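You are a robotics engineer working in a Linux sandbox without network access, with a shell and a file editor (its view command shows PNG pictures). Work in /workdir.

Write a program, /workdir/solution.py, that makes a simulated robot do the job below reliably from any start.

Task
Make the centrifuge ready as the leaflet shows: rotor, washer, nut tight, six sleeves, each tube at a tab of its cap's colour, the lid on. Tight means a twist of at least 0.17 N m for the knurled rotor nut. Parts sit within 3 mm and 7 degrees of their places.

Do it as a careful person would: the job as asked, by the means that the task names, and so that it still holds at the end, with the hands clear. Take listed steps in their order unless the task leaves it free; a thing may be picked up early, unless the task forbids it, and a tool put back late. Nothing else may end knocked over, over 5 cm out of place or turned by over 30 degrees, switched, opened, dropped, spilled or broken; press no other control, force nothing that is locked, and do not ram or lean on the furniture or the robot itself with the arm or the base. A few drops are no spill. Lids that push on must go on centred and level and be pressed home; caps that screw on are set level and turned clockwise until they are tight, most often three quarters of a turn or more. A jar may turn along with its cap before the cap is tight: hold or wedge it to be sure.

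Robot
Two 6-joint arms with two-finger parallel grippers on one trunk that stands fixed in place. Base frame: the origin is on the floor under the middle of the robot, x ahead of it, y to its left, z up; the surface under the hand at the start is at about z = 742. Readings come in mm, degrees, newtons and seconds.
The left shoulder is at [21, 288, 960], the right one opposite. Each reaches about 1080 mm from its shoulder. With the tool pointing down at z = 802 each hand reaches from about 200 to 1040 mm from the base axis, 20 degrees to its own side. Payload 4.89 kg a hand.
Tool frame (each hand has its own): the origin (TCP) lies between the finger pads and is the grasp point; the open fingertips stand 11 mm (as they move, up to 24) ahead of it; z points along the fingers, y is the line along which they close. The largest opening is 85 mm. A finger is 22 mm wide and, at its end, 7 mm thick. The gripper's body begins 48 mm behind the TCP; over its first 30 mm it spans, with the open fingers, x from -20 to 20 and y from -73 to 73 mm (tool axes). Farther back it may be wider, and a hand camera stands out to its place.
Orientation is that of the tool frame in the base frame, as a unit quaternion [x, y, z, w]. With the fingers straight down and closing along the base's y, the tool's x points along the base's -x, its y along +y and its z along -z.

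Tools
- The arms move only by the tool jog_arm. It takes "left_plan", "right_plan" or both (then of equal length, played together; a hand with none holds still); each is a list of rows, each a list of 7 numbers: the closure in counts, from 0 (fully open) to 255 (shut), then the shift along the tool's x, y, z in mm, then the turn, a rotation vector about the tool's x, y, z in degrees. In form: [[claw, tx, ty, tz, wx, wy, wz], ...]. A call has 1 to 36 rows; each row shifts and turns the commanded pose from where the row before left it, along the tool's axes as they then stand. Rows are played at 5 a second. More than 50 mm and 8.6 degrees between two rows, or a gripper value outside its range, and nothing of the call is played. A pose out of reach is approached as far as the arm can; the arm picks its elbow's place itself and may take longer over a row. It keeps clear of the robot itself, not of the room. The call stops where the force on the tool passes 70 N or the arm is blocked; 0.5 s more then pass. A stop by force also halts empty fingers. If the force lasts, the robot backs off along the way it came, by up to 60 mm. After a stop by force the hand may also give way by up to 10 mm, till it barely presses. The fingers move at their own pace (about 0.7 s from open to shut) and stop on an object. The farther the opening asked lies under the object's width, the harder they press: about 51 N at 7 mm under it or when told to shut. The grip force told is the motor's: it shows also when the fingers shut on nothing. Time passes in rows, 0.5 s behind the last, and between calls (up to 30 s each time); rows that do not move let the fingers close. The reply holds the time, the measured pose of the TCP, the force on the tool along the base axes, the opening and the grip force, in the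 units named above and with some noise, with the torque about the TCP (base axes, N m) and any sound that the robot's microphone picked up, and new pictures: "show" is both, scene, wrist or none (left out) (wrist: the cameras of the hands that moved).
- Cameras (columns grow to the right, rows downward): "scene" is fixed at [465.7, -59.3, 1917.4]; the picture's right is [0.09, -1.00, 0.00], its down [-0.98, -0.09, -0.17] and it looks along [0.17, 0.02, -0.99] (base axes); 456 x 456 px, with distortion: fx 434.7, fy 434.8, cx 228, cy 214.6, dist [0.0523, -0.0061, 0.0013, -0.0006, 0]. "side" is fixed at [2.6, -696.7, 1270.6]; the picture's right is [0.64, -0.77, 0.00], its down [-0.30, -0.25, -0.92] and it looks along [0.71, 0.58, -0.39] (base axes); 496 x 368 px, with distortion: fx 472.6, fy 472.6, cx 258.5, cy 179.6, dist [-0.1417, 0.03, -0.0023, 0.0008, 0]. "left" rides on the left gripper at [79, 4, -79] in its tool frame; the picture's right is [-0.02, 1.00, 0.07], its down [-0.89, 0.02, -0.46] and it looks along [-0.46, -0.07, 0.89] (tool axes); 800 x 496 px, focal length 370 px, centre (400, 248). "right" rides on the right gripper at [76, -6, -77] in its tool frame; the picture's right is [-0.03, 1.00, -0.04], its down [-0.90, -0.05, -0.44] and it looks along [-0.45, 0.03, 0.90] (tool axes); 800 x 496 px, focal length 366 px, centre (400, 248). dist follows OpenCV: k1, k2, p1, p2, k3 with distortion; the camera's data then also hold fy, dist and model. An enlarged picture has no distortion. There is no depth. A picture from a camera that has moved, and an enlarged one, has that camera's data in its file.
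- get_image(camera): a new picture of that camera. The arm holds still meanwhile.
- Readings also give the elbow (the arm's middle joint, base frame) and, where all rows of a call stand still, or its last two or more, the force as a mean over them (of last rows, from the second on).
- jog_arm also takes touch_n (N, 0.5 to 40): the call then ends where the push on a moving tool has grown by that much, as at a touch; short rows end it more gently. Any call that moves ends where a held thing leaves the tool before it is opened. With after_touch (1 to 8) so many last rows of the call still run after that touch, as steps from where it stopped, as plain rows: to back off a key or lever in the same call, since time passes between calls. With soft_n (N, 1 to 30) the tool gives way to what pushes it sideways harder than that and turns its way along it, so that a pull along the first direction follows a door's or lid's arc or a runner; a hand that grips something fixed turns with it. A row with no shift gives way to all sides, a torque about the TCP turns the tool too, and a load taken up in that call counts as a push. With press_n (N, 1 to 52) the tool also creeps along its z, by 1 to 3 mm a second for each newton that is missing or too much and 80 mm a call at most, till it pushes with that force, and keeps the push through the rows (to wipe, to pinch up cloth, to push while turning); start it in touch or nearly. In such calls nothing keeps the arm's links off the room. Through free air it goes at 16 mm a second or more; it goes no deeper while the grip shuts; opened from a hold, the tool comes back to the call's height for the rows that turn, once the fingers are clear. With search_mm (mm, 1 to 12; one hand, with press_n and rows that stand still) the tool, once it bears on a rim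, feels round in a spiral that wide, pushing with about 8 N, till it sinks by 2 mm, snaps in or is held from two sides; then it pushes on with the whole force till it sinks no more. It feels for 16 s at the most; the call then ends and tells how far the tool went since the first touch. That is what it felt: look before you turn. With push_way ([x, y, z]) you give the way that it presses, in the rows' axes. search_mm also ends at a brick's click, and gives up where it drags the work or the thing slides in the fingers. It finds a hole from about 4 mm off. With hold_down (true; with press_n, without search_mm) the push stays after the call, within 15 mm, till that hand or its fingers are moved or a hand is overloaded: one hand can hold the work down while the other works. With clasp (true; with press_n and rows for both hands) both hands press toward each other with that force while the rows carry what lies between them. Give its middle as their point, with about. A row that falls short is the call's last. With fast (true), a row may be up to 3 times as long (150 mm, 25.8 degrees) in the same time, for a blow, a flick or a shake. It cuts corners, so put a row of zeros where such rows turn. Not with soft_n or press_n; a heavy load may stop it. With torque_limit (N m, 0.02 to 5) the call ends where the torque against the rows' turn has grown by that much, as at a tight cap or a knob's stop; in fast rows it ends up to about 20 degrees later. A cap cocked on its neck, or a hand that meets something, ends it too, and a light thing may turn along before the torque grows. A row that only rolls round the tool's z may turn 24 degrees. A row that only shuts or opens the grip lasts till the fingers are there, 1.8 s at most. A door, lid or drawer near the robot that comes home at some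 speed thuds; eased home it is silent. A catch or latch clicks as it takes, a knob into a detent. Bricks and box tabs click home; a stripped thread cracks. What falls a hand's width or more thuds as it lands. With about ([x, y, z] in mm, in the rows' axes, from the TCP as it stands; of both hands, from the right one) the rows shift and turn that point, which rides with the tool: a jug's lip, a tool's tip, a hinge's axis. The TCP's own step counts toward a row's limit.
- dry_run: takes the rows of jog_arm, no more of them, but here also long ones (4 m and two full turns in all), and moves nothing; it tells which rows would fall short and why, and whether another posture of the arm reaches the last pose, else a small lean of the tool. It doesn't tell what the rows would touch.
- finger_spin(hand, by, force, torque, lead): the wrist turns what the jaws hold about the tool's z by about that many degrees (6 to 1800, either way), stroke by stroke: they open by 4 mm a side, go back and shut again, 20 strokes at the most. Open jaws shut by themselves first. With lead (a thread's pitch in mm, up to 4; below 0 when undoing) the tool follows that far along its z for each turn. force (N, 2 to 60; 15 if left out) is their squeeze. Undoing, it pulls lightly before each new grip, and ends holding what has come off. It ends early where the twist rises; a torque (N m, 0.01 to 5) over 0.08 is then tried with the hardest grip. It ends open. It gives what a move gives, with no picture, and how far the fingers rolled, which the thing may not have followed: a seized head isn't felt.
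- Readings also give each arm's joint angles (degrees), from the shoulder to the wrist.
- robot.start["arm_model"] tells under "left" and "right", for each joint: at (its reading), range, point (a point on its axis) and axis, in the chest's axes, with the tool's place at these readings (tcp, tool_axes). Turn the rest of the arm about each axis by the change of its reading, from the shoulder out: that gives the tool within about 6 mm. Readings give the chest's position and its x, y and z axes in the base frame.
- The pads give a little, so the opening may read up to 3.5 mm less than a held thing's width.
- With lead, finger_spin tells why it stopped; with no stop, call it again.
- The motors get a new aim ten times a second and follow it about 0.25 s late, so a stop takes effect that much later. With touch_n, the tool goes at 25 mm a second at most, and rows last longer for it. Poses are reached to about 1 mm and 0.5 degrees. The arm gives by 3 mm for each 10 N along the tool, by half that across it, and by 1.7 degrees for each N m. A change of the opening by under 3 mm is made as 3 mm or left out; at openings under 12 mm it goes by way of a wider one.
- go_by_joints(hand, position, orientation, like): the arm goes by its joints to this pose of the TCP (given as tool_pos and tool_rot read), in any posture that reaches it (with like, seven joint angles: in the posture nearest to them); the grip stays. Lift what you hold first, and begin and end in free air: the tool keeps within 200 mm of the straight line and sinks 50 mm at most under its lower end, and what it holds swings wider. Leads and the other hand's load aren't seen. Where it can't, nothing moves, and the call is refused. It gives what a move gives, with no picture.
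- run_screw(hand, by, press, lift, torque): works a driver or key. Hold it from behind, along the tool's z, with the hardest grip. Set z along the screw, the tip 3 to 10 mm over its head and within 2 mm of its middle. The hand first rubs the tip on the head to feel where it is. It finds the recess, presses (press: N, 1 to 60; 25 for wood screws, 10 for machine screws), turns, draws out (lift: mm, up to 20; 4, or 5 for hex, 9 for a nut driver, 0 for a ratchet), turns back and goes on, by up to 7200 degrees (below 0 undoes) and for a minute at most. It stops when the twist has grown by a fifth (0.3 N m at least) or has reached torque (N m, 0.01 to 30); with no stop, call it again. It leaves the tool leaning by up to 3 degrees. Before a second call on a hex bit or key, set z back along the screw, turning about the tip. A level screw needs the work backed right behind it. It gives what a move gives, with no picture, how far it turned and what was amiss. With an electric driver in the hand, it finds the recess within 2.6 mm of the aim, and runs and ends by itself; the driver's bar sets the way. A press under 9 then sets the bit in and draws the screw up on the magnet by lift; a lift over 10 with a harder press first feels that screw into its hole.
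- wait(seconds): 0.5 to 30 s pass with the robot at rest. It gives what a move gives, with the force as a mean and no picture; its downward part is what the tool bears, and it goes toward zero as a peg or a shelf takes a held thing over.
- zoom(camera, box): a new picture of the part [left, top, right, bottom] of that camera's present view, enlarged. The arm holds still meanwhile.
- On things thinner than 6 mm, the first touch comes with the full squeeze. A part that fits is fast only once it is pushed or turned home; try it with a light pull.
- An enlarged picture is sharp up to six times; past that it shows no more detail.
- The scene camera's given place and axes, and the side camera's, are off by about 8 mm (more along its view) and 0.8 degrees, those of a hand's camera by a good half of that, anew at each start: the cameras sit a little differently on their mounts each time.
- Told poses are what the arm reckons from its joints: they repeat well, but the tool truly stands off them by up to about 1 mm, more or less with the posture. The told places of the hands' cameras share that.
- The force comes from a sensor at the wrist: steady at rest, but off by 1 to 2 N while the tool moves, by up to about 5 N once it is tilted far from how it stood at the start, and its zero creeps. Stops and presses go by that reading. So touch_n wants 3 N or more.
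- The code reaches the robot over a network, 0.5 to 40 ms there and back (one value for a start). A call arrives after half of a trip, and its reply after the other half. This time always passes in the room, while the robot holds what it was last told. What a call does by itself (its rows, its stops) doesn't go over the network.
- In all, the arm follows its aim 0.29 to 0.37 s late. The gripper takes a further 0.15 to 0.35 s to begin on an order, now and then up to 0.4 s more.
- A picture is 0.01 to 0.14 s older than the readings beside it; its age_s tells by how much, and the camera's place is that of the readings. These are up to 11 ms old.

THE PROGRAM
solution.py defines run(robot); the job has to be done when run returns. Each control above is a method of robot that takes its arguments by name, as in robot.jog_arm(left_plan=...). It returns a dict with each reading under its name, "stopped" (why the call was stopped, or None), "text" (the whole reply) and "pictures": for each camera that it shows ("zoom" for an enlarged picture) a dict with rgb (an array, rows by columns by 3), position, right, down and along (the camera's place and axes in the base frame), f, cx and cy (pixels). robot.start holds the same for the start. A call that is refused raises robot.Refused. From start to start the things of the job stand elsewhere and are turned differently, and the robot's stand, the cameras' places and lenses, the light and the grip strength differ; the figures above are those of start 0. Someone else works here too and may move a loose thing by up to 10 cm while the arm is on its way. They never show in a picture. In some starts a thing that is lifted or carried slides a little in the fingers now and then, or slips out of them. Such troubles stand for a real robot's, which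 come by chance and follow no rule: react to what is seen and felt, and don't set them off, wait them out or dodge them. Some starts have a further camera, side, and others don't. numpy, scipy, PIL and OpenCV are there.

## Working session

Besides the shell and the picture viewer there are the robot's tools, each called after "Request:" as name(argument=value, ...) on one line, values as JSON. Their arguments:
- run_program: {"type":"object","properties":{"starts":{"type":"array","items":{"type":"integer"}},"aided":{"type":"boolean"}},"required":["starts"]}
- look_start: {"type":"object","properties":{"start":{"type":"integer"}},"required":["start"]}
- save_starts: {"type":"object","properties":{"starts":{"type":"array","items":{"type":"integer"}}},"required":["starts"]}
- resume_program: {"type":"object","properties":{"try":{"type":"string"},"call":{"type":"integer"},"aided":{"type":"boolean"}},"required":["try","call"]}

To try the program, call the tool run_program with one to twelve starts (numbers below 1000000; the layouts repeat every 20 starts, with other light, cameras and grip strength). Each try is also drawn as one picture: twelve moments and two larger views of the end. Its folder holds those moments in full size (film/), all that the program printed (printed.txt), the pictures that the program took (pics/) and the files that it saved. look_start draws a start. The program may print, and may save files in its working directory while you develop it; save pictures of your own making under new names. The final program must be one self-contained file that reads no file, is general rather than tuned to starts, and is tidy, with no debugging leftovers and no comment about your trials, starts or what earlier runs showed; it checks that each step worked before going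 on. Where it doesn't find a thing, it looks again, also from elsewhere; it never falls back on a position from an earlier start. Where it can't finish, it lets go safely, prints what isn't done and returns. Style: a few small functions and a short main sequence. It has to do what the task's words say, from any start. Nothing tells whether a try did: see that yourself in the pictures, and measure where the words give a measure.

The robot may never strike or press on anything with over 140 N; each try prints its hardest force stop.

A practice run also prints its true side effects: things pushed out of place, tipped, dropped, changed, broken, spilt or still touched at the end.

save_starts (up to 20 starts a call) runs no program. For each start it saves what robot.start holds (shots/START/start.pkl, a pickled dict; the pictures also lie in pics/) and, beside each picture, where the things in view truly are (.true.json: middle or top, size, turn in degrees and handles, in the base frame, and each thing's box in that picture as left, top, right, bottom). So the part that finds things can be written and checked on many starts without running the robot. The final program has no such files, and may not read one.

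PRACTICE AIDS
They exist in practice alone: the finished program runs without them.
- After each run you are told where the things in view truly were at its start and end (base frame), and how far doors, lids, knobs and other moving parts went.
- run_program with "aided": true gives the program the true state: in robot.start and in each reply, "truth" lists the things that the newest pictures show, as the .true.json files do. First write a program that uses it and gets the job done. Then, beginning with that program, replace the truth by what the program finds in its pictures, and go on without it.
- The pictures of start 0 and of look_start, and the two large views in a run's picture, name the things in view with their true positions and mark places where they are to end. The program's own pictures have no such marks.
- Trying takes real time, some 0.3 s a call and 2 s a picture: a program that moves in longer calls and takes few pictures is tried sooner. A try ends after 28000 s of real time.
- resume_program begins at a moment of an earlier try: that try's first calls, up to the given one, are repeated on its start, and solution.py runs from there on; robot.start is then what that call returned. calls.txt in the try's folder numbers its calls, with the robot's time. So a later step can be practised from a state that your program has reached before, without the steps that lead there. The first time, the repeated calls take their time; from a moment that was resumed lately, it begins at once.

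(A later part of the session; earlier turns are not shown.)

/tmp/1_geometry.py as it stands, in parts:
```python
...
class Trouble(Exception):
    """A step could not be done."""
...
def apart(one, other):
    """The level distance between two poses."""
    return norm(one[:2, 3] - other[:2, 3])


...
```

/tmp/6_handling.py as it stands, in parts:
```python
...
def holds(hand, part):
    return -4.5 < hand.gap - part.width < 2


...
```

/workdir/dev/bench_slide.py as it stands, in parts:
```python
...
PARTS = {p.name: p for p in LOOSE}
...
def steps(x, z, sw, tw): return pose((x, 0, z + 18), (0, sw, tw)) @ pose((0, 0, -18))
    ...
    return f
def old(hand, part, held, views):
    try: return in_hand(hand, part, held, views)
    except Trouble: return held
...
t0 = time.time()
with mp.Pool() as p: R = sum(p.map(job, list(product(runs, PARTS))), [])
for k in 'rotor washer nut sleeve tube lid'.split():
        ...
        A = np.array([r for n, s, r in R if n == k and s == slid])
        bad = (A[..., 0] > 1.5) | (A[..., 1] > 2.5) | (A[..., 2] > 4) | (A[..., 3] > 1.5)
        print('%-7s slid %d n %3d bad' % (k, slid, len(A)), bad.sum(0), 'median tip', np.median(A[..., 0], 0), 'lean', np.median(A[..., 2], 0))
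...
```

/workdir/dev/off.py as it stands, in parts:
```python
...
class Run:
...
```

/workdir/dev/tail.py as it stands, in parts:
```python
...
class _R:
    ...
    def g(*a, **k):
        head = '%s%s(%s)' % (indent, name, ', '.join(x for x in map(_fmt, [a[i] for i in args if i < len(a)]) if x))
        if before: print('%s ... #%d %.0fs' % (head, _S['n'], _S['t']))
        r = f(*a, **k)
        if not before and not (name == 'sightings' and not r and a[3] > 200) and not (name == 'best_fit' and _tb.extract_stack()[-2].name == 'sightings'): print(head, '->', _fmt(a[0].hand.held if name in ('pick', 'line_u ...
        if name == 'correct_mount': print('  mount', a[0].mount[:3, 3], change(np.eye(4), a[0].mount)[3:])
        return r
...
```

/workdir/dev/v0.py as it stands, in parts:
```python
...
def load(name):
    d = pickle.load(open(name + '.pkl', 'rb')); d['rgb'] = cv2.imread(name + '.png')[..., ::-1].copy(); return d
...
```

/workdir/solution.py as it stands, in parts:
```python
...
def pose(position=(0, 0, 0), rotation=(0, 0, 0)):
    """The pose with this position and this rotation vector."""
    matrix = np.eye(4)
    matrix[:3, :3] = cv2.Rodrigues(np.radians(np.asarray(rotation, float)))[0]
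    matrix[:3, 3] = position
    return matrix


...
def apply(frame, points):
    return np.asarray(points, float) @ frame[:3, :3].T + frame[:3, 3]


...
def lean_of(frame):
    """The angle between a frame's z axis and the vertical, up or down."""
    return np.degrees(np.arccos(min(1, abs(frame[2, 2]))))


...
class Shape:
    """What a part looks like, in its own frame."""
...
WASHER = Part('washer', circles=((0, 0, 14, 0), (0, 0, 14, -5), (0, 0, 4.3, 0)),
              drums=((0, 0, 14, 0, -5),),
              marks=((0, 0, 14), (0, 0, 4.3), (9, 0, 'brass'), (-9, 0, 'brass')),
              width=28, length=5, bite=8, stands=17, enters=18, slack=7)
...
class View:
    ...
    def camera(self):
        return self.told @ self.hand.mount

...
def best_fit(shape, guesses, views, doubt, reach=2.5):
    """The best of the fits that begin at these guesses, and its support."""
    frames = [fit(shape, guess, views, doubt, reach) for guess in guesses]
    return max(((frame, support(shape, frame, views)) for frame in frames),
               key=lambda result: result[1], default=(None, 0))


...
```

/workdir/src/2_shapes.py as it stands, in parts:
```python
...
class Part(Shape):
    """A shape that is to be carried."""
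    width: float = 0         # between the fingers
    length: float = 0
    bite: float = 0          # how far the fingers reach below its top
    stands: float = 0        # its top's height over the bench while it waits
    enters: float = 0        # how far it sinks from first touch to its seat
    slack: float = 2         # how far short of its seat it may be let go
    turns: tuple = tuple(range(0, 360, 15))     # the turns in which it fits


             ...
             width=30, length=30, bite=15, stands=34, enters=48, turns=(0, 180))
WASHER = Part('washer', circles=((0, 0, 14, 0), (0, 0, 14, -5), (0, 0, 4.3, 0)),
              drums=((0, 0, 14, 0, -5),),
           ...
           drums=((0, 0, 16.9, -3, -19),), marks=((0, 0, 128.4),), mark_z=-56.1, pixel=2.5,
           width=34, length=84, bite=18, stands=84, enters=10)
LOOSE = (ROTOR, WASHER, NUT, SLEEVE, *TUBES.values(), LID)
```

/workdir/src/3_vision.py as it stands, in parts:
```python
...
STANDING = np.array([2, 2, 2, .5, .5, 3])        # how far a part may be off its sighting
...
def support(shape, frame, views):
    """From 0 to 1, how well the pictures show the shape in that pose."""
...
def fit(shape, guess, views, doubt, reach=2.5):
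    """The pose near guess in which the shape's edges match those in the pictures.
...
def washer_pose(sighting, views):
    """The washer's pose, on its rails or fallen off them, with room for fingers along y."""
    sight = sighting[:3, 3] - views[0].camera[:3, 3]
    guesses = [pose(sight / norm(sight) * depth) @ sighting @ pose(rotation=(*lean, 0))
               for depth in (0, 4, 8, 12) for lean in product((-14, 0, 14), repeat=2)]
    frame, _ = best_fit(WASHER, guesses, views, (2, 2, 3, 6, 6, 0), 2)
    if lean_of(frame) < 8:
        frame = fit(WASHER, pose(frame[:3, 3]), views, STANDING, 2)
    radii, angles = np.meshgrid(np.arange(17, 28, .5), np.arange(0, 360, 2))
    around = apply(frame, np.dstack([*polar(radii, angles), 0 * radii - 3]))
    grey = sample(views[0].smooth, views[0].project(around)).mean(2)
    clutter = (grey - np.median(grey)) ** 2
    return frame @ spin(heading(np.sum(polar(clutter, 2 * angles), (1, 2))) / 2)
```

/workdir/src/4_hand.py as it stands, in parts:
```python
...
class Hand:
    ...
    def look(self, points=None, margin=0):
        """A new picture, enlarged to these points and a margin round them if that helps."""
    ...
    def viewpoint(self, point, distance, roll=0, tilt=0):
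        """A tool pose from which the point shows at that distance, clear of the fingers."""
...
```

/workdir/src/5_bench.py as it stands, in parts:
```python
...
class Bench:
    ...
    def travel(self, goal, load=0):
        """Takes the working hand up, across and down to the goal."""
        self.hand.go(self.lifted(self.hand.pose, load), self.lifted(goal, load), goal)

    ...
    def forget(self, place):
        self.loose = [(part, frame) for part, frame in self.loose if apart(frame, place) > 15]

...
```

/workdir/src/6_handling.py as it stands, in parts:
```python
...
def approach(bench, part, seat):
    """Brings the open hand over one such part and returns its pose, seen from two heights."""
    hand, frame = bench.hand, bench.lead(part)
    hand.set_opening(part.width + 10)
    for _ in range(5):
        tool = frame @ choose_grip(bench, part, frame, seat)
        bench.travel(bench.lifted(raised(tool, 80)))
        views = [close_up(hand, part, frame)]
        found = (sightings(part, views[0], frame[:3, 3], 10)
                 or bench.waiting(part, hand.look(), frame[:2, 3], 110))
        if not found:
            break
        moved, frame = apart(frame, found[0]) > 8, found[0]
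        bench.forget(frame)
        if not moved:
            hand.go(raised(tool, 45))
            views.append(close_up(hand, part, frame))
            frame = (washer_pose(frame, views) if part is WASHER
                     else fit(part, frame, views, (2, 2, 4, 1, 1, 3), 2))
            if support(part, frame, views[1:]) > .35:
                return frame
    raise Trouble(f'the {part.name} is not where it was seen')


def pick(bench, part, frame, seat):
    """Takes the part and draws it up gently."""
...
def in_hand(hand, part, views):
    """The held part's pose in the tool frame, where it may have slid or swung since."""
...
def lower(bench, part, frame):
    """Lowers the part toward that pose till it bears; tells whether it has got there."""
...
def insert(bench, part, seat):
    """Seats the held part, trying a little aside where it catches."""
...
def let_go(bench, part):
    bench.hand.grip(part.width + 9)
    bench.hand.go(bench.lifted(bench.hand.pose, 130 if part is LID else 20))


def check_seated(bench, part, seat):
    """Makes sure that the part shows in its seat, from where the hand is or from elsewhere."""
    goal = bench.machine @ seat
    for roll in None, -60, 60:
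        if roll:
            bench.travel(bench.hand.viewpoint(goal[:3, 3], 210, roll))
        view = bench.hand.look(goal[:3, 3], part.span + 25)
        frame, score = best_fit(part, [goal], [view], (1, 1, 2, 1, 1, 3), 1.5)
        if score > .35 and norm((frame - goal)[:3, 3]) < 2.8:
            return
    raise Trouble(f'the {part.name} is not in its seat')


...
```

```bash
cd /workdir
cat > /tmp/a.py <<'EOF'
exec(open('dev/off.py').read())
FACE=Shape('face',circles=((0,0,13.95,0),(0,0,4.3,0)))
for d in sorted(glob.glob('runs/017*')+glob.glob('runs/016_start42')+glob.glob('runs/015_start43')):
    R=Run(os.path.basename(d)); txt=open(d+'/printed.txt').read(); T=pickle.load(open(d+'/truths.pkl','rb'))
    ms=list(re.finditer(r'sightings\(washer, v(\d+)\) -> \(\[(.*?)\].*\n(?:.*\n){1,3}?  best_fit\(washer, \(v\d+, v(\d+)\)\) -> (.*)',txt))
    for m in ms[:2] if '48' not in d else ms[:5]:
        vs=[R(int(m[1])),R(int(m[3]))]; S=pose(np.array(m[2].split(),float))
        t=[x for x in T[int(m[3])] if 'washer' in x['name']][0]
        sight = S[:3, 3] - vs[0].camera[:3, 3]
        G=[pose(sight / norm(sight) * depth) @ S for depth in (0,4,8,12)]
        out=[]
        for sh in FACE,WASHER:
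            F,s=best_fit(sh,[g@pose(rotation=(*l,0)) for g in G for l in product((-14,0,14),repeat=2)],vs[1:],(2,2,3,6,6,0),2)
            out+=[(apply(F,(0,0,-2.5))-t['centre']).round(1),round(lean_of(F),1),round(s,2),'|']
        print(d[-11:],'true tilt',t['tilt'],*out)
EOF
python /tmp/a.py
```

```text
015_start43 true tilt 0 [0.4 0.4 0. ] 0.3 0.87 | [ 0.6  0.4 -0.2] 0.3 0.89 |
016_start42 true tilt 0 [-1.4 -0.7 -0.7] 0.2 0.84 | [-1.  -0.7 -1.2] 0.1 0.86 |
017_start25 true tilt 0 [ 0.7 -0.5 -1.1] 0.2 0.86 | [ 0.9 -0.6 -1.5] 0.1 0.88 |
017_start25 true tilt 0 [-0.7  0.2  0.4] 1.1 0.82 | [ 0.2  0.1 -0.9] 0.4 0.84 |
017_start29 true tilt 0 [-0.6 -0.7 -0. ] 0.7 0.88 | [-0.4 -0.7 -0.5] 0.7 0.9 |
017_start29 true tilt 18 [-0.1 -0.2 -0.4] 17.4 0.89 | [-0.3 -0.2 -0.2] 17.7 0.9 |
017_start41 true tilt 0 [ 0.1 -0.8 -0.5] 0.7 0.89 | [ 0.3 -0.8 -1. ] 0.8 0.9 |
017_start41 true tilt 19 [ 0.  -0.4 -0.5] 19.0 0.89 | [ 0.1 -0.4 -0.8] 19.0 0.9 |
017_start43 true tilt 0 [0.5 0.1 0.1] 0.3 0.88 | [ 0.7  0.1 -0.3] 0.4 0.9 |
017_start43 true tilt 17 [-0.5  0.8  0.9] 16.8 0.87 | [ 0.2  0.8 -0. ] 16.5 0.88 |
017_start47 true tilt 0 [-0.  -0.2 -0.2] 0.3 0.9 | [ 0.2 -0.2 -0.6] 0.5 0.91 |
017_start47 true tilt 18 [-0.8 -0.4  0.4] 17.5 0.88 | [-0.6 -0.4  0.1] 17.7 0.89 |
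017_start48 true tilt 0 [-1.8  1.3 -2.2] 0.8 0.87 | [-1.7  1.3 -2.4] 0.3 0.88 |
017_start48 true tilt 0 [ 0.3 -0.8 -0.9] 1.0 0.9 | [-0.3 -0.8 -1.7] 1.3 0.91 |
017_start48 true tilt 0 [-0.1  1.2 -2.1] 1.2 0.8 | [-0.1  1.1 -2.3] 1.1 0.76 |
017_start48 true tilt 0 [-1.7 -0.5 -2.1] 2.4 0.87 | [-1.7 -0.3 -2.3] 2.5 0.84 |
017_start48 true tilt 0 [ 0.2  1.  -1.7] 1.4 0.8 | [ 0.1  0.8 -2. ] 1.3 0.77 |
```

```bash
cd /workdir && python - <<'EOF'
def sub(path, a, b):
    s=open(path).read(); assert s.count(a)==1, (path, a, s.count(a)); open(path,'w').write(s.replace(a,b))
sub('src/3_vision.py', """    frame, _ = best_fit(WASHER, guesses, views, (2, 2, 3, 6, 6, 0), 2)
    if lean_of(frame) < 8:
        frame = fit(WASHER, pose(frame[:3, 3]), views, STANDING, 2)
""", """    frame, _ = best_fit(WASHER, guesses, views[1:], (2, 2, 3, 6, 6, 0), 2)
""")
sub('src/2_shapes.py', "circles=((0, 0, 14, 0), (0, 0, 14, -5), (0, 0, 4.3, 0))", "circles=((0, 0, 13.93, 0), (0, 0, 13.93, -5), (0, 0, 4.3, 0))")
sub('src/2_shapes.py', """    turns: tuple""", """    play: float = 2.6        # how far beside its seat it may be seen to sit
    turns: tuple""")
sub('src/2_shapes.py', "stands=84, enters=10)", "stands=84, enters=10, play=1.9)")
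F='src/6_handling.py'
sub(F, """        moved, frame = apart(frame, found[0]) > 8, found[0]
        bench.forget(frame)
        if not moved:
""", """        before, frame = frame, found[0]
        bench.forget(frame)
        if apart(before, frame) < 8:
""")
sub(F, "else fit(part, frame, views, (2, 2, 4, 1, 1, 3), 2))", "else best_fit(part, [before, frame], views, (2, 2, 4, 1, 1, 3), 2)[0])")
s=open(F).read()
a=s.index('def check_seated')
s=s[:a]+'''def sits(part, frame, goal):
    return apart(frame, goal) < part.play and abs(frame - goal)[2, 3] < 2.8 and lean_of(frame) < 5


def check_seated(bench, part, seat):
    """Makes sure that the part shows in its seat, from where the hand is or from elsewhere."""
    goal = bench.machine @ seat
    for roll in None, -60, 60:
        if roll:
            bench.travel(bench.hand.viewpoint(goal[:3, 3], 210, roll))
        view = bench.hand.look(goal[:3, 3], part.span + 25)
        frame, score = best_fit(part, [goal], [view], (1, 1, 2, 1, 1, 3), 1.5)
        if score > .35 and sits(part, frame, goal):
            return
    raise Trouble(f'the {part.name} is not in its seat')


def carry(bench, part, frame, seat):
    """Takes the part to its seat; if that fails, sets it down and notes where to look."""
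    hand = bench.hand
    try:
        pick(bench, part, frame, seat)
        insert(bench, part, seat)
        let_go(bench, part)
        check_seated(bench, part, seat)
    except Trouble:
        if hand.holds(part):
            lower(bench, part, frame)
        let_go(bench, part)
        nearer = min(frame, bench.machine @ seat, key=lambda place: apart(place, hand.pose))
        bench.loose.insert(0, (part, nearer))
        raise


def put_in(bench, part, seat):
    """Finds one such part and seats it in the centrifuge."""
    frame = approach(bench, part, seat)
    if not sits(part, frame, bench.machine @ seat):
        carry(bench, part, frame, seat)
    bench.fitted.append((part, seat))


'''
open(F,'w').write(s)
s=open('dev/bench_slide.py').read()
s=s.replace("def old(","""def two(shares, n, gain=.12):
    X = np.random.default_rng(0).normal(0, (3, 4, 6, 5), (n, 4)); X[0] = 0
    def f(hand, part, held, views):
        doubt = np.array([.7, .7, 1, 1, 1, 2])
        frame, score = best_fit(part, [hand.pose @ held], views, doubt, 1.5); slid = frame
        for share in shares:
            slid, sc = best_fit(part, [hand.pose @ steps(*(share * x)) @ (held if share == 1 else inv(hand.pose) @ slid) for x in X], views[-1:], 2 * doubt, 2)
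        if sc > support(part, frame, views[-1:]) + gain: frame = fit(part, slid, views, doubt, 1.5)
        return inv(hand.pose) @ frame
    return f
def old(""").replace("    try: return in_hand(hand, part, held, views)","    hand.held = held\n    try: return in_hand(hand, part, views)")
s=s.replace("list(product(runs, PARTS))","list(product(runs, sys.argv[2].split(',') if len(sys.argv) > 2 else PARTS))").replace("        bad = (A[","        if not len(A): continue\n        bad = (A[")
open('dev/bench_slide.py','w').write(s)
EOF
dev/build.sh; OMP_NUM_THREADS=1 OPENBLAS_NUM_THREADS=1 timeout 570 python dev/bench_slide.py "[old, two((1,.35),40), two((1,.35),40,.07)]" lid,rotor,washer
```

```text
1154 solution.py
rotor   slid 0 n  10 bad [0 0 0] median tip [0. 0. 0.] lean [0. 0. 0.]
rotor   slid 1 n  40 bad [2 1 1] median tip [0.01 0.01 0.01] lean [0.02 0.02 0.02]
washer  slid 0 n  10 bad [0 0 0] median tip [0. 0. 0.] lean [0. 0. 0.]
washer  slid 1 n  40 bad [0 0 0] median tip [0.2  0.24 0.23] lean [0.34 0.34 0.33]
lid     slid 0 n  10 bad [0 0 0] median tip [0. 0. 0.] lean [0. 0. 0.]
lid     slid 1 n  40 bad [2 5 5] median tip [0.02 0.02 0.02] lean [0.03 0.03 0.03]
255.0650007724762
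```

```bash
cd /workdir && ls && cat dev/build.sh && wc -l src/*.py && cat src/1_geometry.py src/2_shapes.py
```

```text
dev
keep
pics
runs
shots
solution.py
src
start0
tab.py
#!/bin/bash
cd /workdir; cat src/*.py > solution.py; [ "$1" = final ] || cat dev/tail.py >> solution.py; python -m pyflakes solution.py 2>/dev/null; python -c "import solution" && wc -l solution.py; rm -rf __pycache__
   75 src/1_geometry.py
  128 src/2_shapes.py
  265 src/3_vision.py
  141 src/4_hand.py
  172 src/5_bench.py
  173 src/6_handling.py
  130 src/7_job.py
 1084 total
"""Makes the benchtop centrifuge ready: rotor, washer, nut, sleeves, tubes, lid.

Lengths are in mm and angles in degrees. A pose is a 4 x 4 matrix in the base
frame. A part's own frame has its origin in the middle of its top, with z up.
"""
from dataclasses import dataclass
from functools import cached_property
from itertools import product

import cv2
import numpy as np
from numpy.linalg import inv, norm
from scipy.optimize import least_squares
from scipy.spatial.transform import Rotation


class Trouble(Exception):
    """A step could not be done."""


# ---------------------------------------------------------------- geometry

def pose(position=(0, 0, 0), rotation=(0, 0, 0)):
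    """The pose with this position and this rotation vector."""
    matrix = np.eye(4)
    matrix[:3, :3] = cv2.Rodrigues(np.radians(np.asarray(rotation, float)))[0]
    matrix[:3, 3] = position
    return matrix


def spin(angle):
    return pose(rotation=(0, 0, angle))


def raised(frame, height):
    return pose((0, 0, height)) @ frame


def apply(frame, points):
    return np.asarray(points, float) @ frame[:3, :3].T + frame[:3, 3]


def change(start, end):
    """The shift and the rotation vector, in start's own axes, that lead to end."""
    step = inv(start) @ end
    return np.r_[step[:3, 3], Rotation.from_matrix(step[:3, :3]).as_rotvec(degrees=True)]


def changed(frame, step):
    return frame @ pose(step[:3], step[3:])


def heading(vector):
    return np.degrees(np.arctan2(vector[1], vector[0]))


def lean_of(frame):
    """The angle between a frame's z axis and the vertical, up or down."""
    return np.degrees(np.arccos(min(1, abs(frame[2, 2]))))


def apart(one, other):
    """The level distance between two poses."""
    return norm(one[:2, 3] - other[:2, 3])


def polar(radius, angle):
    return radius * np.cos(np.radians(angle)), radius * np.sin(np.radians(angle))


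def pointing(position, yaw=0, tilt=0):
    """A tool pose with the fingers down; tilt leans them away from the camera."""
    return pose(position, (0, 0, yaw)) @ pose(rotation=(0, 180 - tilt, 0))


# ------------------------------------------------------------------ shapes

@dataclass(frozen=True)
class Shape:
    """What a part looks like, in its own frame."""
    name: str
    circles: tuple = ()      # sharp round edges: (x, y, radius, z)
    drums: tuple = ()        # solid cylinders: (x, y, radius, top, bottom)
    lines: tuple = ()        # straight edges: (start, end, outward normals)
    marks: tuple = ()        # to find it by: (x, y, a radius or a colour) ...
    mark_z: float = 0        # ... all at this height
    pixel: float = 1         # the resolution that suits the marks
    yaws: tuple = (0,)       # the turns in which it looks different

    @property
    def span(self):
        """The radius within which its marks lie."""
        return max(np.hypot(x, y) + (8 if isinstance(m, str) else m) for x, y, m in self.marks)

    def outline(self, eye):
        """Points on the edges that show from eye, and the edges' directions."""
        points, ways = [], []
        for x, y, radius, z in self.circles:
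            angles = np.linspace(0, 360, int(10 * radius ** .5), endpoint=False)
            flat = np.stack([*polar(1, angles), 0 * angles], 1)
            points.append((x, y, z) + radius * flat)
            ways.append(np.cross((0, 0, 1), flat))
        straight = [(a, b) for a, b, normals in self.lines
                    if max(np.dot(normals, eye - a)) > 0]
        for x, y, radius, top, bottom in self.drums:
            level = eye[:2] - (x, y)
            if norm(level) > 1.5 * radius:
                spread = np.degrees(np.arccos(radius / norm(level)))
                for angle in heading(level) - spread, heading(level) + spread:
                    side = np.add((x, y), polar(radius, angle))
                    straight.append(((*side, top), (*side, bottom)))
        for a, b in straight:
            way = np.subtract(b, a)
            shares = np.linspace(.15, .85, int(np.clip(norm(way) / 2, 2, 10)))
            points.append(a + shares[:, None] * way)
            ways.append(np.tile(way / norm(way), (len(shares), 1)))
        points, ways = np.concatenate(points), np.concatenate(ways)
        shown = ~self.hides(points, eye)
        return points[shown], ways[shown]

    def hides(self, points, eye):
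        """Which of these points lie behind a drum as seen from eye."""
        ray = eye - points
        hidden = np.zeros(len(points), bool)
        for x, y, radius, top, bottom in self.drums:
            ends = (np.array([[top - .3], [bottom + .3]]) - points[:, 2]) / ray[:, 2]
            first, last = ends.min(0).clip(0, 1), ends.max(0).clip(0, 1)
            start, way = points[:, :2] - (x, y), ray[:, :2]
            nearest = np.clip(-(start * way).sum(1) / (way * way).sum(1), first, last)
            miss = norm(start + nearest[:, None] * way, axis=1)
            hidden |= (last > first) & (miss < radius - .1)
        return hidden


@dataclass(frozen=True)
class Part(Shape):
    """A shape that is to be carried."""
    width: float = 0         # between the fingers
    length: float = 0
    bite: float = 0          # how far the fingers reach below its top
    stands: float = 0        # its top's height over the bench while it waits
    enters: float = 0        # how far it sinks from first touch to its seat
    slack: float = 2         # how far short of its seat it may be let go
    play: float = 2.6        # how far beside its seat it may be seen to sit
    turns: tuple = tuple(range(0, 360, 15))     # the turns in which it fits


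def box_edges(x, y, top, bottom):
    """The edges of an upright box that stands on something."""
    corners = [(x, y), (-x, y), (-x, -y), (x, -y)]
    faces = [(0, 1, 0), (-1, 0, 0), (0, -1, 0), (1, 0, 0)]
    edges = []
    for k in range(4):
        a, b = corners[k - 1], corners[k]
        edges += [((*a, top), (*b, top), (faces[k - 1], (0, 0, 1))),
                  ((*a, bottom), (*b, bottom), (faces[k - 1],)),
                  ((*b, top), (*b, bottom), (faces[k - 1], faces[k]))]
    return tuple(edges)


HUES = {'red': 4, 'brass': 37, 'yellow': 47, 'blue': 214, 'purple': 276}
TABS = ('red', 'yellow', 'purple') * 2
RINGS = tuple(polar(50, 60 * k) for k in range(6))

# The centrifuge's frame has its origin at the spindle's tip and x along the key.
KEY = (5.85, 3.88, -19.8, -48)           # half length, half width, top, bottom
BOWL = Part('centrifuge', circles=((0, 0, 120.6, -25.25), (0, 0, 135.8, -15.75)),
            marks=((0, 0, 120.6),), mark_z=-25.25, pixel=2.5, stands=152)
SPINDLE = Shape('spindle', circles=((0, 0, 3, 0), (0, 0, 9.8, -48.4)),
                drums=((0, 0, 4, -2, -13), (0, 0, 3.5, -13, -19)),
                lines=box_edges(*KEY))
ROTOR = Part('rotor', circles=tuple((*ring, r, -18) for ring in RINGS for r in (14.65, 11.1)),
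             drums=((0, 0, 15, 0, -18),),
             marks=tuple((*ring, r) for ring in RINGS for r in (14.65, 10.7))
             + tuple((*polar(69.7, 60 * k), tab) for k, tab in enumerate(TABS)),
             mark_z=-18, pixel=1.5, yaws=tuple(range(0, 180, 3)),
             width=30, length=30, bite=15, stands=34, enters=48, turns=(0, 180))
WASHER = Part('washer', circles=((0, 0, 13.93, 0), (0, 0, 13.93, -5), (0, 0, 4.3, 0)),
              drums=((0, 0, 14, 0, -5),),
              marks=((0, 0, 14), (0, 0, 4.3), (9, 0, 'brass'), (-9, 0, 'brass')),
              width=28, length=5, bite=8, stands=17, enters=18, slack=7)
NUT = Part('nut', circles=((0, 0, 15.05, 0), (0, 0, 16.05, -15)),
           drums=((0, 0, 16.2, -1.5, -14.5),),
           marks=((0, 0, 16.3), (8, 0, 'blue'), (-8, 0, 'blue')),
           width=33, length=20, bite=8.5, stands=24.2, enters=5.5)
SLEEVE = Part('sleeve',
              circles=((0, 0, 11.8, 0), (0, 0, 8.23, 0), (0, 0, 12.48, -14), (0, 0, 9.3, -63.6)),
              drums=((0, 0, 12.48, -.7, -14), (0, 0, 9.42, -14, -64.5)),
              marks=((0, 0, 12), (0, 0, 8.2)),
              width=25, length=68, bite=11.5, stands=72, enters=54, slack=4)
TUBES = {colour: Part(colour + ' tube',
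                      circles=((0, 0, 7.75, -.3), (0, 0, 7.8, -17.4), (0, 0, 5.6, -86)),
                      drums=((0, 0, 7.85, -1, -17.4), (0, 0, 6.35, -17.4, -82)),
                      marks=((0, 0, 7.8), (0, 0, colour)),
                      width=16, length=88, bite=15, stands=92, enters=58, slack=4)
         for colour in TABS}
LID = Part('lid', circles=((0, 0, 128.4, -56.1), (0, 0, 124.05, -80),
                           (0, 0, 16.8, -3.3), (0, 0, 16.85, -21.4)),
           drums=((0, 0, 16.9, -3, -19),), marks=((0, 0, 128.4),), mark_z=-56.1, pixel=2.5,
           width=34, length=84, bite=18, stands=84, enters=10, play=1.9)
LOOSE = (ROTOR, WASHER, NUT, SLEEVE, *TUBES.values(), LID)
```

```bash
cd /workdir && cat src/3_vision.py
```

```text
# ------------------------------------------------------------------ vision

STANDING = np.array([2, 2, 2, .5, .5, 3])        # how far a part may be off its sighting


def sample(image, pixels, method=cv2.INTER_LINEAR):
    """The image's values at a 2-D array of pixel positions."""
    return cv2.remap(image, pixels.astype(np.float32), None, method,
                     borderMode=cv2.BORDER_REPLICATE)


def edge_field(image):
    """Per pixel, cos and sin of twice the edge's angle, faded out in mere grain."""
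    dx, dy = (cv2.Sobel(image, cv2.CV_32F, *order, scale=.125) for order in ((1, 0), (0, 1)))
    power = (dx * dx + dy * dy).sum(2)
    field = np.dstack([(dx * dx - dy * dy).sum(2), (2 * dx * dy).sum(2)])
    return field / (power + 4 * np.median(power) + .02)[..., None]


class View:
    """One picture of a hand's camera."""

    def __init__(self, picture, hand):
        self.rgb, self.f = picture['rgb'], picture['f']
        self.centre = np.array([picture['cx'], picture['cy']]) - .5
        self.told = np.eye(4)
        self.told[:3] = np.transpose([picture[k] for k in ('right', 'down', 'along', 'position')])
        self.hand, self.tool, self.gap = hand, hand.pose, hand.gap

    @property
    def camera(self):
        return self.told @ self.hand.mount

    @cached_property
    def smooth(self):
        return cv2.GaussianBlur(np.sqrt(self.rgb.astype(np.float32) + 4), (0, 0), .8)

    @cached_property
    def field(self):
        return edge_field(self.smooth)

    @cached_property
    def hsv(self):
        """Hue, saturation and value, with the colour cast taken out."""
        rgb = cv2.GaussianBlur(self.rgb.astype(np.float32) + 1, (0, 0), 1)
        grey = (rgb.min(2) > .65 * rgb.max(2)) & (rgb.max(2) < 240)
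        cast = rgb[grey].sum(0) + 1
        return cv2.cvtColor(rgb * (cast.mean() / cast), cv2.COLOR_RGB2HSV)

    def likeness(self, colour):
        """Per pixel, from 0 to 1, how well it has that colour."""
        hue, saturation, value = cv2.split(self.hsv)
        off = abs((hue - HUES[colour] + 180) % 360 - 180)
        return (np.clip((24 - off) / 10, 0, 1) * np.clip((saturation - .15) / .2, 0, 1)
                * np.clip(value * saturation / 25, 0, 1))

    def project(self, points, camera=None):
        local = apply(inv(self.camera if camera is None else camera), points)
        return self.centre + self.f * local[..., :2] / np.maximum(local[..., 2:], 1)

    @cached_property
    def free(self):
        """1 where neither the fingers nor the picture's border are in the way."""
        mask = np.zeros(self.rgb.shape[:2], np.uint8)
        mask[3:-3, 3:-3] = 1
        inner = self.gap / 2 + .5
        for side in -1, 1:
            for half, spans in ((12.5, ((FINGERTIP + 1, 0, 10), (-20, 0, 14))),
                                (16, ((-16, 2, 26), (-45, -12, 73 - inner), (-70, -inner, 70)))):
                corners = [(x, side * (inner + y), z) for x in (-half, half)
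                           for z, *across in spans for y in across]
                pixels = self.project(apply(self.tool, corners))
                cv2.fillConvexPoly(mask, cv2.convexHull(pixels.astype(np.int32)), 0)
        return mask

    def shows(self, point):
        return sample(self.free, self.project([[point]]), cv2.INTER_NEAREST).all()

    def cover(self, shape, frame):
        """Leaves a known thing's part of the picture out of further searches."""
        angles = np.arange(0, 360, 15)
        rim = np.stack([*polar(shape.span, angles), 0 * angles + shape.mark_z], 1)
        cv2.fillConvexPoly(self.free, self.project(apply(frame, rim)).astype(np.int32), 0)

    def outline(self, shape, frame):
        """The shape's edge points that show here, their pixels and their normals."""
        points, ways = shape.outline(apply(inv(frame), self.camera[:3, 3]))
        pixels = self.project(apply(frame, points))
        along = self.project(apply(frame, points + .01 * ways)) - pixels
        normals = along[:, ::-1] * (1, -1) / (norm(along, axis=1, keepdims=True) + 1e-12)
        shown = sample(self.free, pixels[None], cv2.INTER_NEAREST)[0] > 0
        return points[shown], pixels[shown], normals[shown]

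    def snap(self, pixels, normals, reach):
        """The likeliest edge along each normal, and how far it can be trusted."""
        steps = np.linspace(-reach, reach, 41)
        line = pixels[:, None] + steps[:, None] * normals[:, None]
        ahead, behind = (sample(self.smooth, line + half * normals[:, None], cv2.INTER_CUBIC)
                         for half in (.6, -.6))
        slope = norm(ahead - behind, axis=2)
        trust = agreement(sample(self.field, line), normals[:, None]).clip(0)
        peak = (slope >= np.roll(slope, 1, 1)) & (slope > np.roll(slope, -1, 1))
        peak[:, [0, -1]] = False
        best = (peak * trust * slope ** .5 * np.exp(-(steps / reach) ** 2)).argmax(1).clip(1)
        rows = np.arange(len(best))
        a, b, c = (slope[rows, best + k] for k in (-1, 0, 1))
        between = np.clip((a - c) / np.minimum(a - 2 * b + c, -1e-6) / 2, -1, 1)
        offset = steps[best] + between * (steps[1] - steps[0])
        return pixels + offset[:, None] * normals, (peak * trust)[rows, best]


def agreement(field, normals):
    """From -1 to 1, how well the edges in an edge field have these normals."""
    x, y = normals[..., 0], normals[..., 1]
    return field[..., 0] * (x * x - y * y) + field[..., 1] * 2 * x * y


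def support(shape, frame, views):
    """From 0 to 1, how well the pictures show the shape in that pose."""
    scores = [np.zeros(4)]
    for view in views:
        _, pixels, normals = view.outline(shape, frame)
        if len(pixels):
            scores.append(agreement(sample(view.field, pixels[None])[0], normals))
    return np.concatenate(scores).mean()


def misses(frame, matches):
    """How many pixels the edge points of a posed shape lie off their matches."""
    return np.concatenate([((view.project(apply(frame, points)) - pixels) * normals).sum(1)
                           for view, points, pixels, normals in matches])


def fit(shape, guess, views, doubt, reach=2.5):
    """The pose near guess in which the shape's edges match those in the pictures.

    doubt tells how far the guess may be off along and about its own three axes.
    """
    def posed(state):
        return changed(guess, state * doubt)

    state = np.zeros(6)
    for narrowing in 1, 1, .7, .5, .35, .25, .2:
        matches, trusts, widths = [], [], []
        for view in views:
            points, pixels, normals = view.outline(shape, posed(state))
            if len(points):
                scale = view.f / norm(view.camera[:3, 3] - guess[:3, 3])
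                width = max(2, narrowing * reach * scale)
                pixels, trust = view.snap(pixels, normals, width)
                matches.append((view, points, pixels, normals))
                trusts += list(trust / (.7 + .1 * scale) ** 2)
                widths += [width] * len(points)
        if not matches:
            break
        miss = misses(posed(state), matches)
        slopes = np.array([misses(posed(state + .01 * e), matches) - miss for e in np.eye(6)]) / .01
        for share in 1, .5, .3:
            weighted = slopes * trusts / (1 + (miss / widths / share) ** 2) ** 2
            step = -np.linalg.solve(weighted @ slopes.T + np.eye(6), weighted @ miss + state)
            state, miss = state + step, miss + step @ slopes
    return posed(state)


def best_fit(shape, guesses, views, doubt, reach=2.5):
    """The best of the fits that begin at these guesses, and its support."""
    frames = [fit(shape, guess, views, doubt, reach) for guess in guesses]
    return max(((frame, support(shape, frame, views)) for frame in frames),
               key=lambda result: result[1], default=(None, 0))


def correct_mount(hand, shape, sightings):
    """Corrects the camera's seat on the hand so that all sightings of one thing agree.

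    Returns the thing's pose and the pixels by which they still differ.
    """
    matches = [(view, *view.outline(shape, frame)) for view, frame in sightings]

    def errors(x):
        hand.mount = pose(x[:3], x[3:6])
        frame = changed(sightings[0][1], x[6:])
        return np.r_[misses(frame, matches) / 10, x / (4, 4, 5, .5, .5, .5, 20, 20, 20, 1, 1, 5)]

    result = least_squares(errors, np.zeros(12), loss='soft_l1', f_scale=.1)
    left = 10 * np.std(errors(result.x)[:-12])
    return changed(sightings[0][1], result.x[6:]), left


def key_twist(frame, views):
    """The angle by which the level edges of the spindle's key are turned against the frame."""
    angles = []
    for view, side, z in product(views, range(4), KEY[2:]):
        face = frame @ spin(90 * side)
        depth, half = KEY[side % 2], KEY[1 - side % 2] - 1
        if apply(inv(face), view.camera[:3, 3])[0] > 20:
            x, y = np.meshgrid(depth + np.arange(-.8, .8, .1), np.arange(-half, half, .1))
            patch = sample(view.smooth, view.project(apply(face, np.dstack([x, y, 0 * x + z]))))
            angles.append(heading(edge_field(patch)[1:-1, 1:-1].sum((0, 1))) / 2)
    return np.median(angles)


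def mark_map(view, mark, pixels, field, pixel):
    """For each point of a plan view, how well a mark (a colour or a circle) lies there."""
    if isinstance(mark, str):
        return cv2.GaussianBlur(sample(view.likeness(mark), pixels), (0, 0), 2.5 / pixel)
    size = int(mark / pixel) + 3
    y, x = np.mgrid[-size:size + 1, -size:size + 1]
    ring = np.exp(-(np.hypot(x, y) - mark / pixel) ** 2)
    kernel = ring / ring.sum() * np.exp(2j * np.arctan2(y, x))
    return (cv2.filter2D(field[..., 0], -1, kernel.real)
            + cv2.filter2D(field[..., 1], -1, kernel.imag))


def candidates(shape, view, centre, half, count):
    """Poses within half of centre where the shape may stand upright, likeliest first."""
    steps = np.arange(-half, half + 1e-6, shape.pixel)
    pad = int(shape.span / shape.pixel) + 3
    across = np.arange(-pad, len(steps) + pad) * shape.pixel - half
    x, y = np.meshgrid(across, across)
    pixels = view.project(np.dstack([x, y, 0 * x + shape.mark_z]) + centre)
    free = sample(view.free, pixels, cv2.INTER_NEAREST)
    field = edge_field(sample(view.smooth, pixels)) * free[..., None]
    maps = {m: mark_map(view, m, pixels, field, shape.pixel) for m in {m for *_, m in shape.marks}}
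    scores = []
    for yaw in shape.yaws:
        kinds = {}
        for x, y, mark in shape.marks:
            left, top = pad + np.rint(apply(spin(yaw), (x, y, 0))[:2] / shape.pixel).astype(int)
            part = maps[mark][top:top + len(steps), left:left + len(steps)]
            kinds.setdefault(isinstance(mark, str), []).append(part)
        scores.append(np.prod([sum(parts) / len(parts) for parts in kinds.values()], 0))
    score, turn = np.max(scores, 0), np.argmax(scores, 0)
    found = []
    while len(found) < count and score.max() > .15:
        row, column = np.unravel_index(score.argmax(), score.shape)
        found.append(pose(np.add(centre, (steps[column], steps[row], 0)),
                          (0, 0, shape.yaws[turn[row, column]])))
        cv2.circle(score, (int(column), int(row)), 12, 0, -1)
    return found


def sightings(shape, view, centre, half, count=1):
    """Poses within half of centre in which the picture shows the shape upright, best first."""
    found = []
    for guess in candidates(shape, view, centre, half, count):
        frame, score = best_fit(shape, [guess], [view], shape.pixel * STANDING, 2.5 * shape.pixel)
        if score > (.5 if shape is LID else .35):
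            found.append((score, frame))
    best = max((score for score, _ in found), default=0)
    return [frame for score, frame in sorted(found, key=lambda f: -f[0]) if score > .7 * best]


def washer_pose(sighting, views):
    """The washer's pose, on its rails or fallen off them, with room for fingers along y."""
    sight = sighting[:3, 3] - views[0].camera[:3, 3]
    guesses = [pose(sight / norm(sight) * depth) @ sighting @ pose(rotation=(*lean, 0))
               for depth in (0, 4, 8, 12) for lean in product((-14, 0, 14), repeat=2)]
    frame, _ = best_fit(WASHER, guesses, views[1:], (2, 2, 3, 6, 6, 0), 2)
    radii, angles = np.meshgrid(np.arange(17, 28, .5), np.arange(0, 360, 2))
    around = apply(frame, np.dstack([*polar(radii, angles), 0 * radii - 3]))
    grey = sample(views[0].smooth, views[0].project(around)).mean(2)
    clutter = (grey - np.median(grey)) ** 2
    return frame @ spin(heading(np.sum(polar(clutter, 2 * angles), (1, 2))) / 2)
```

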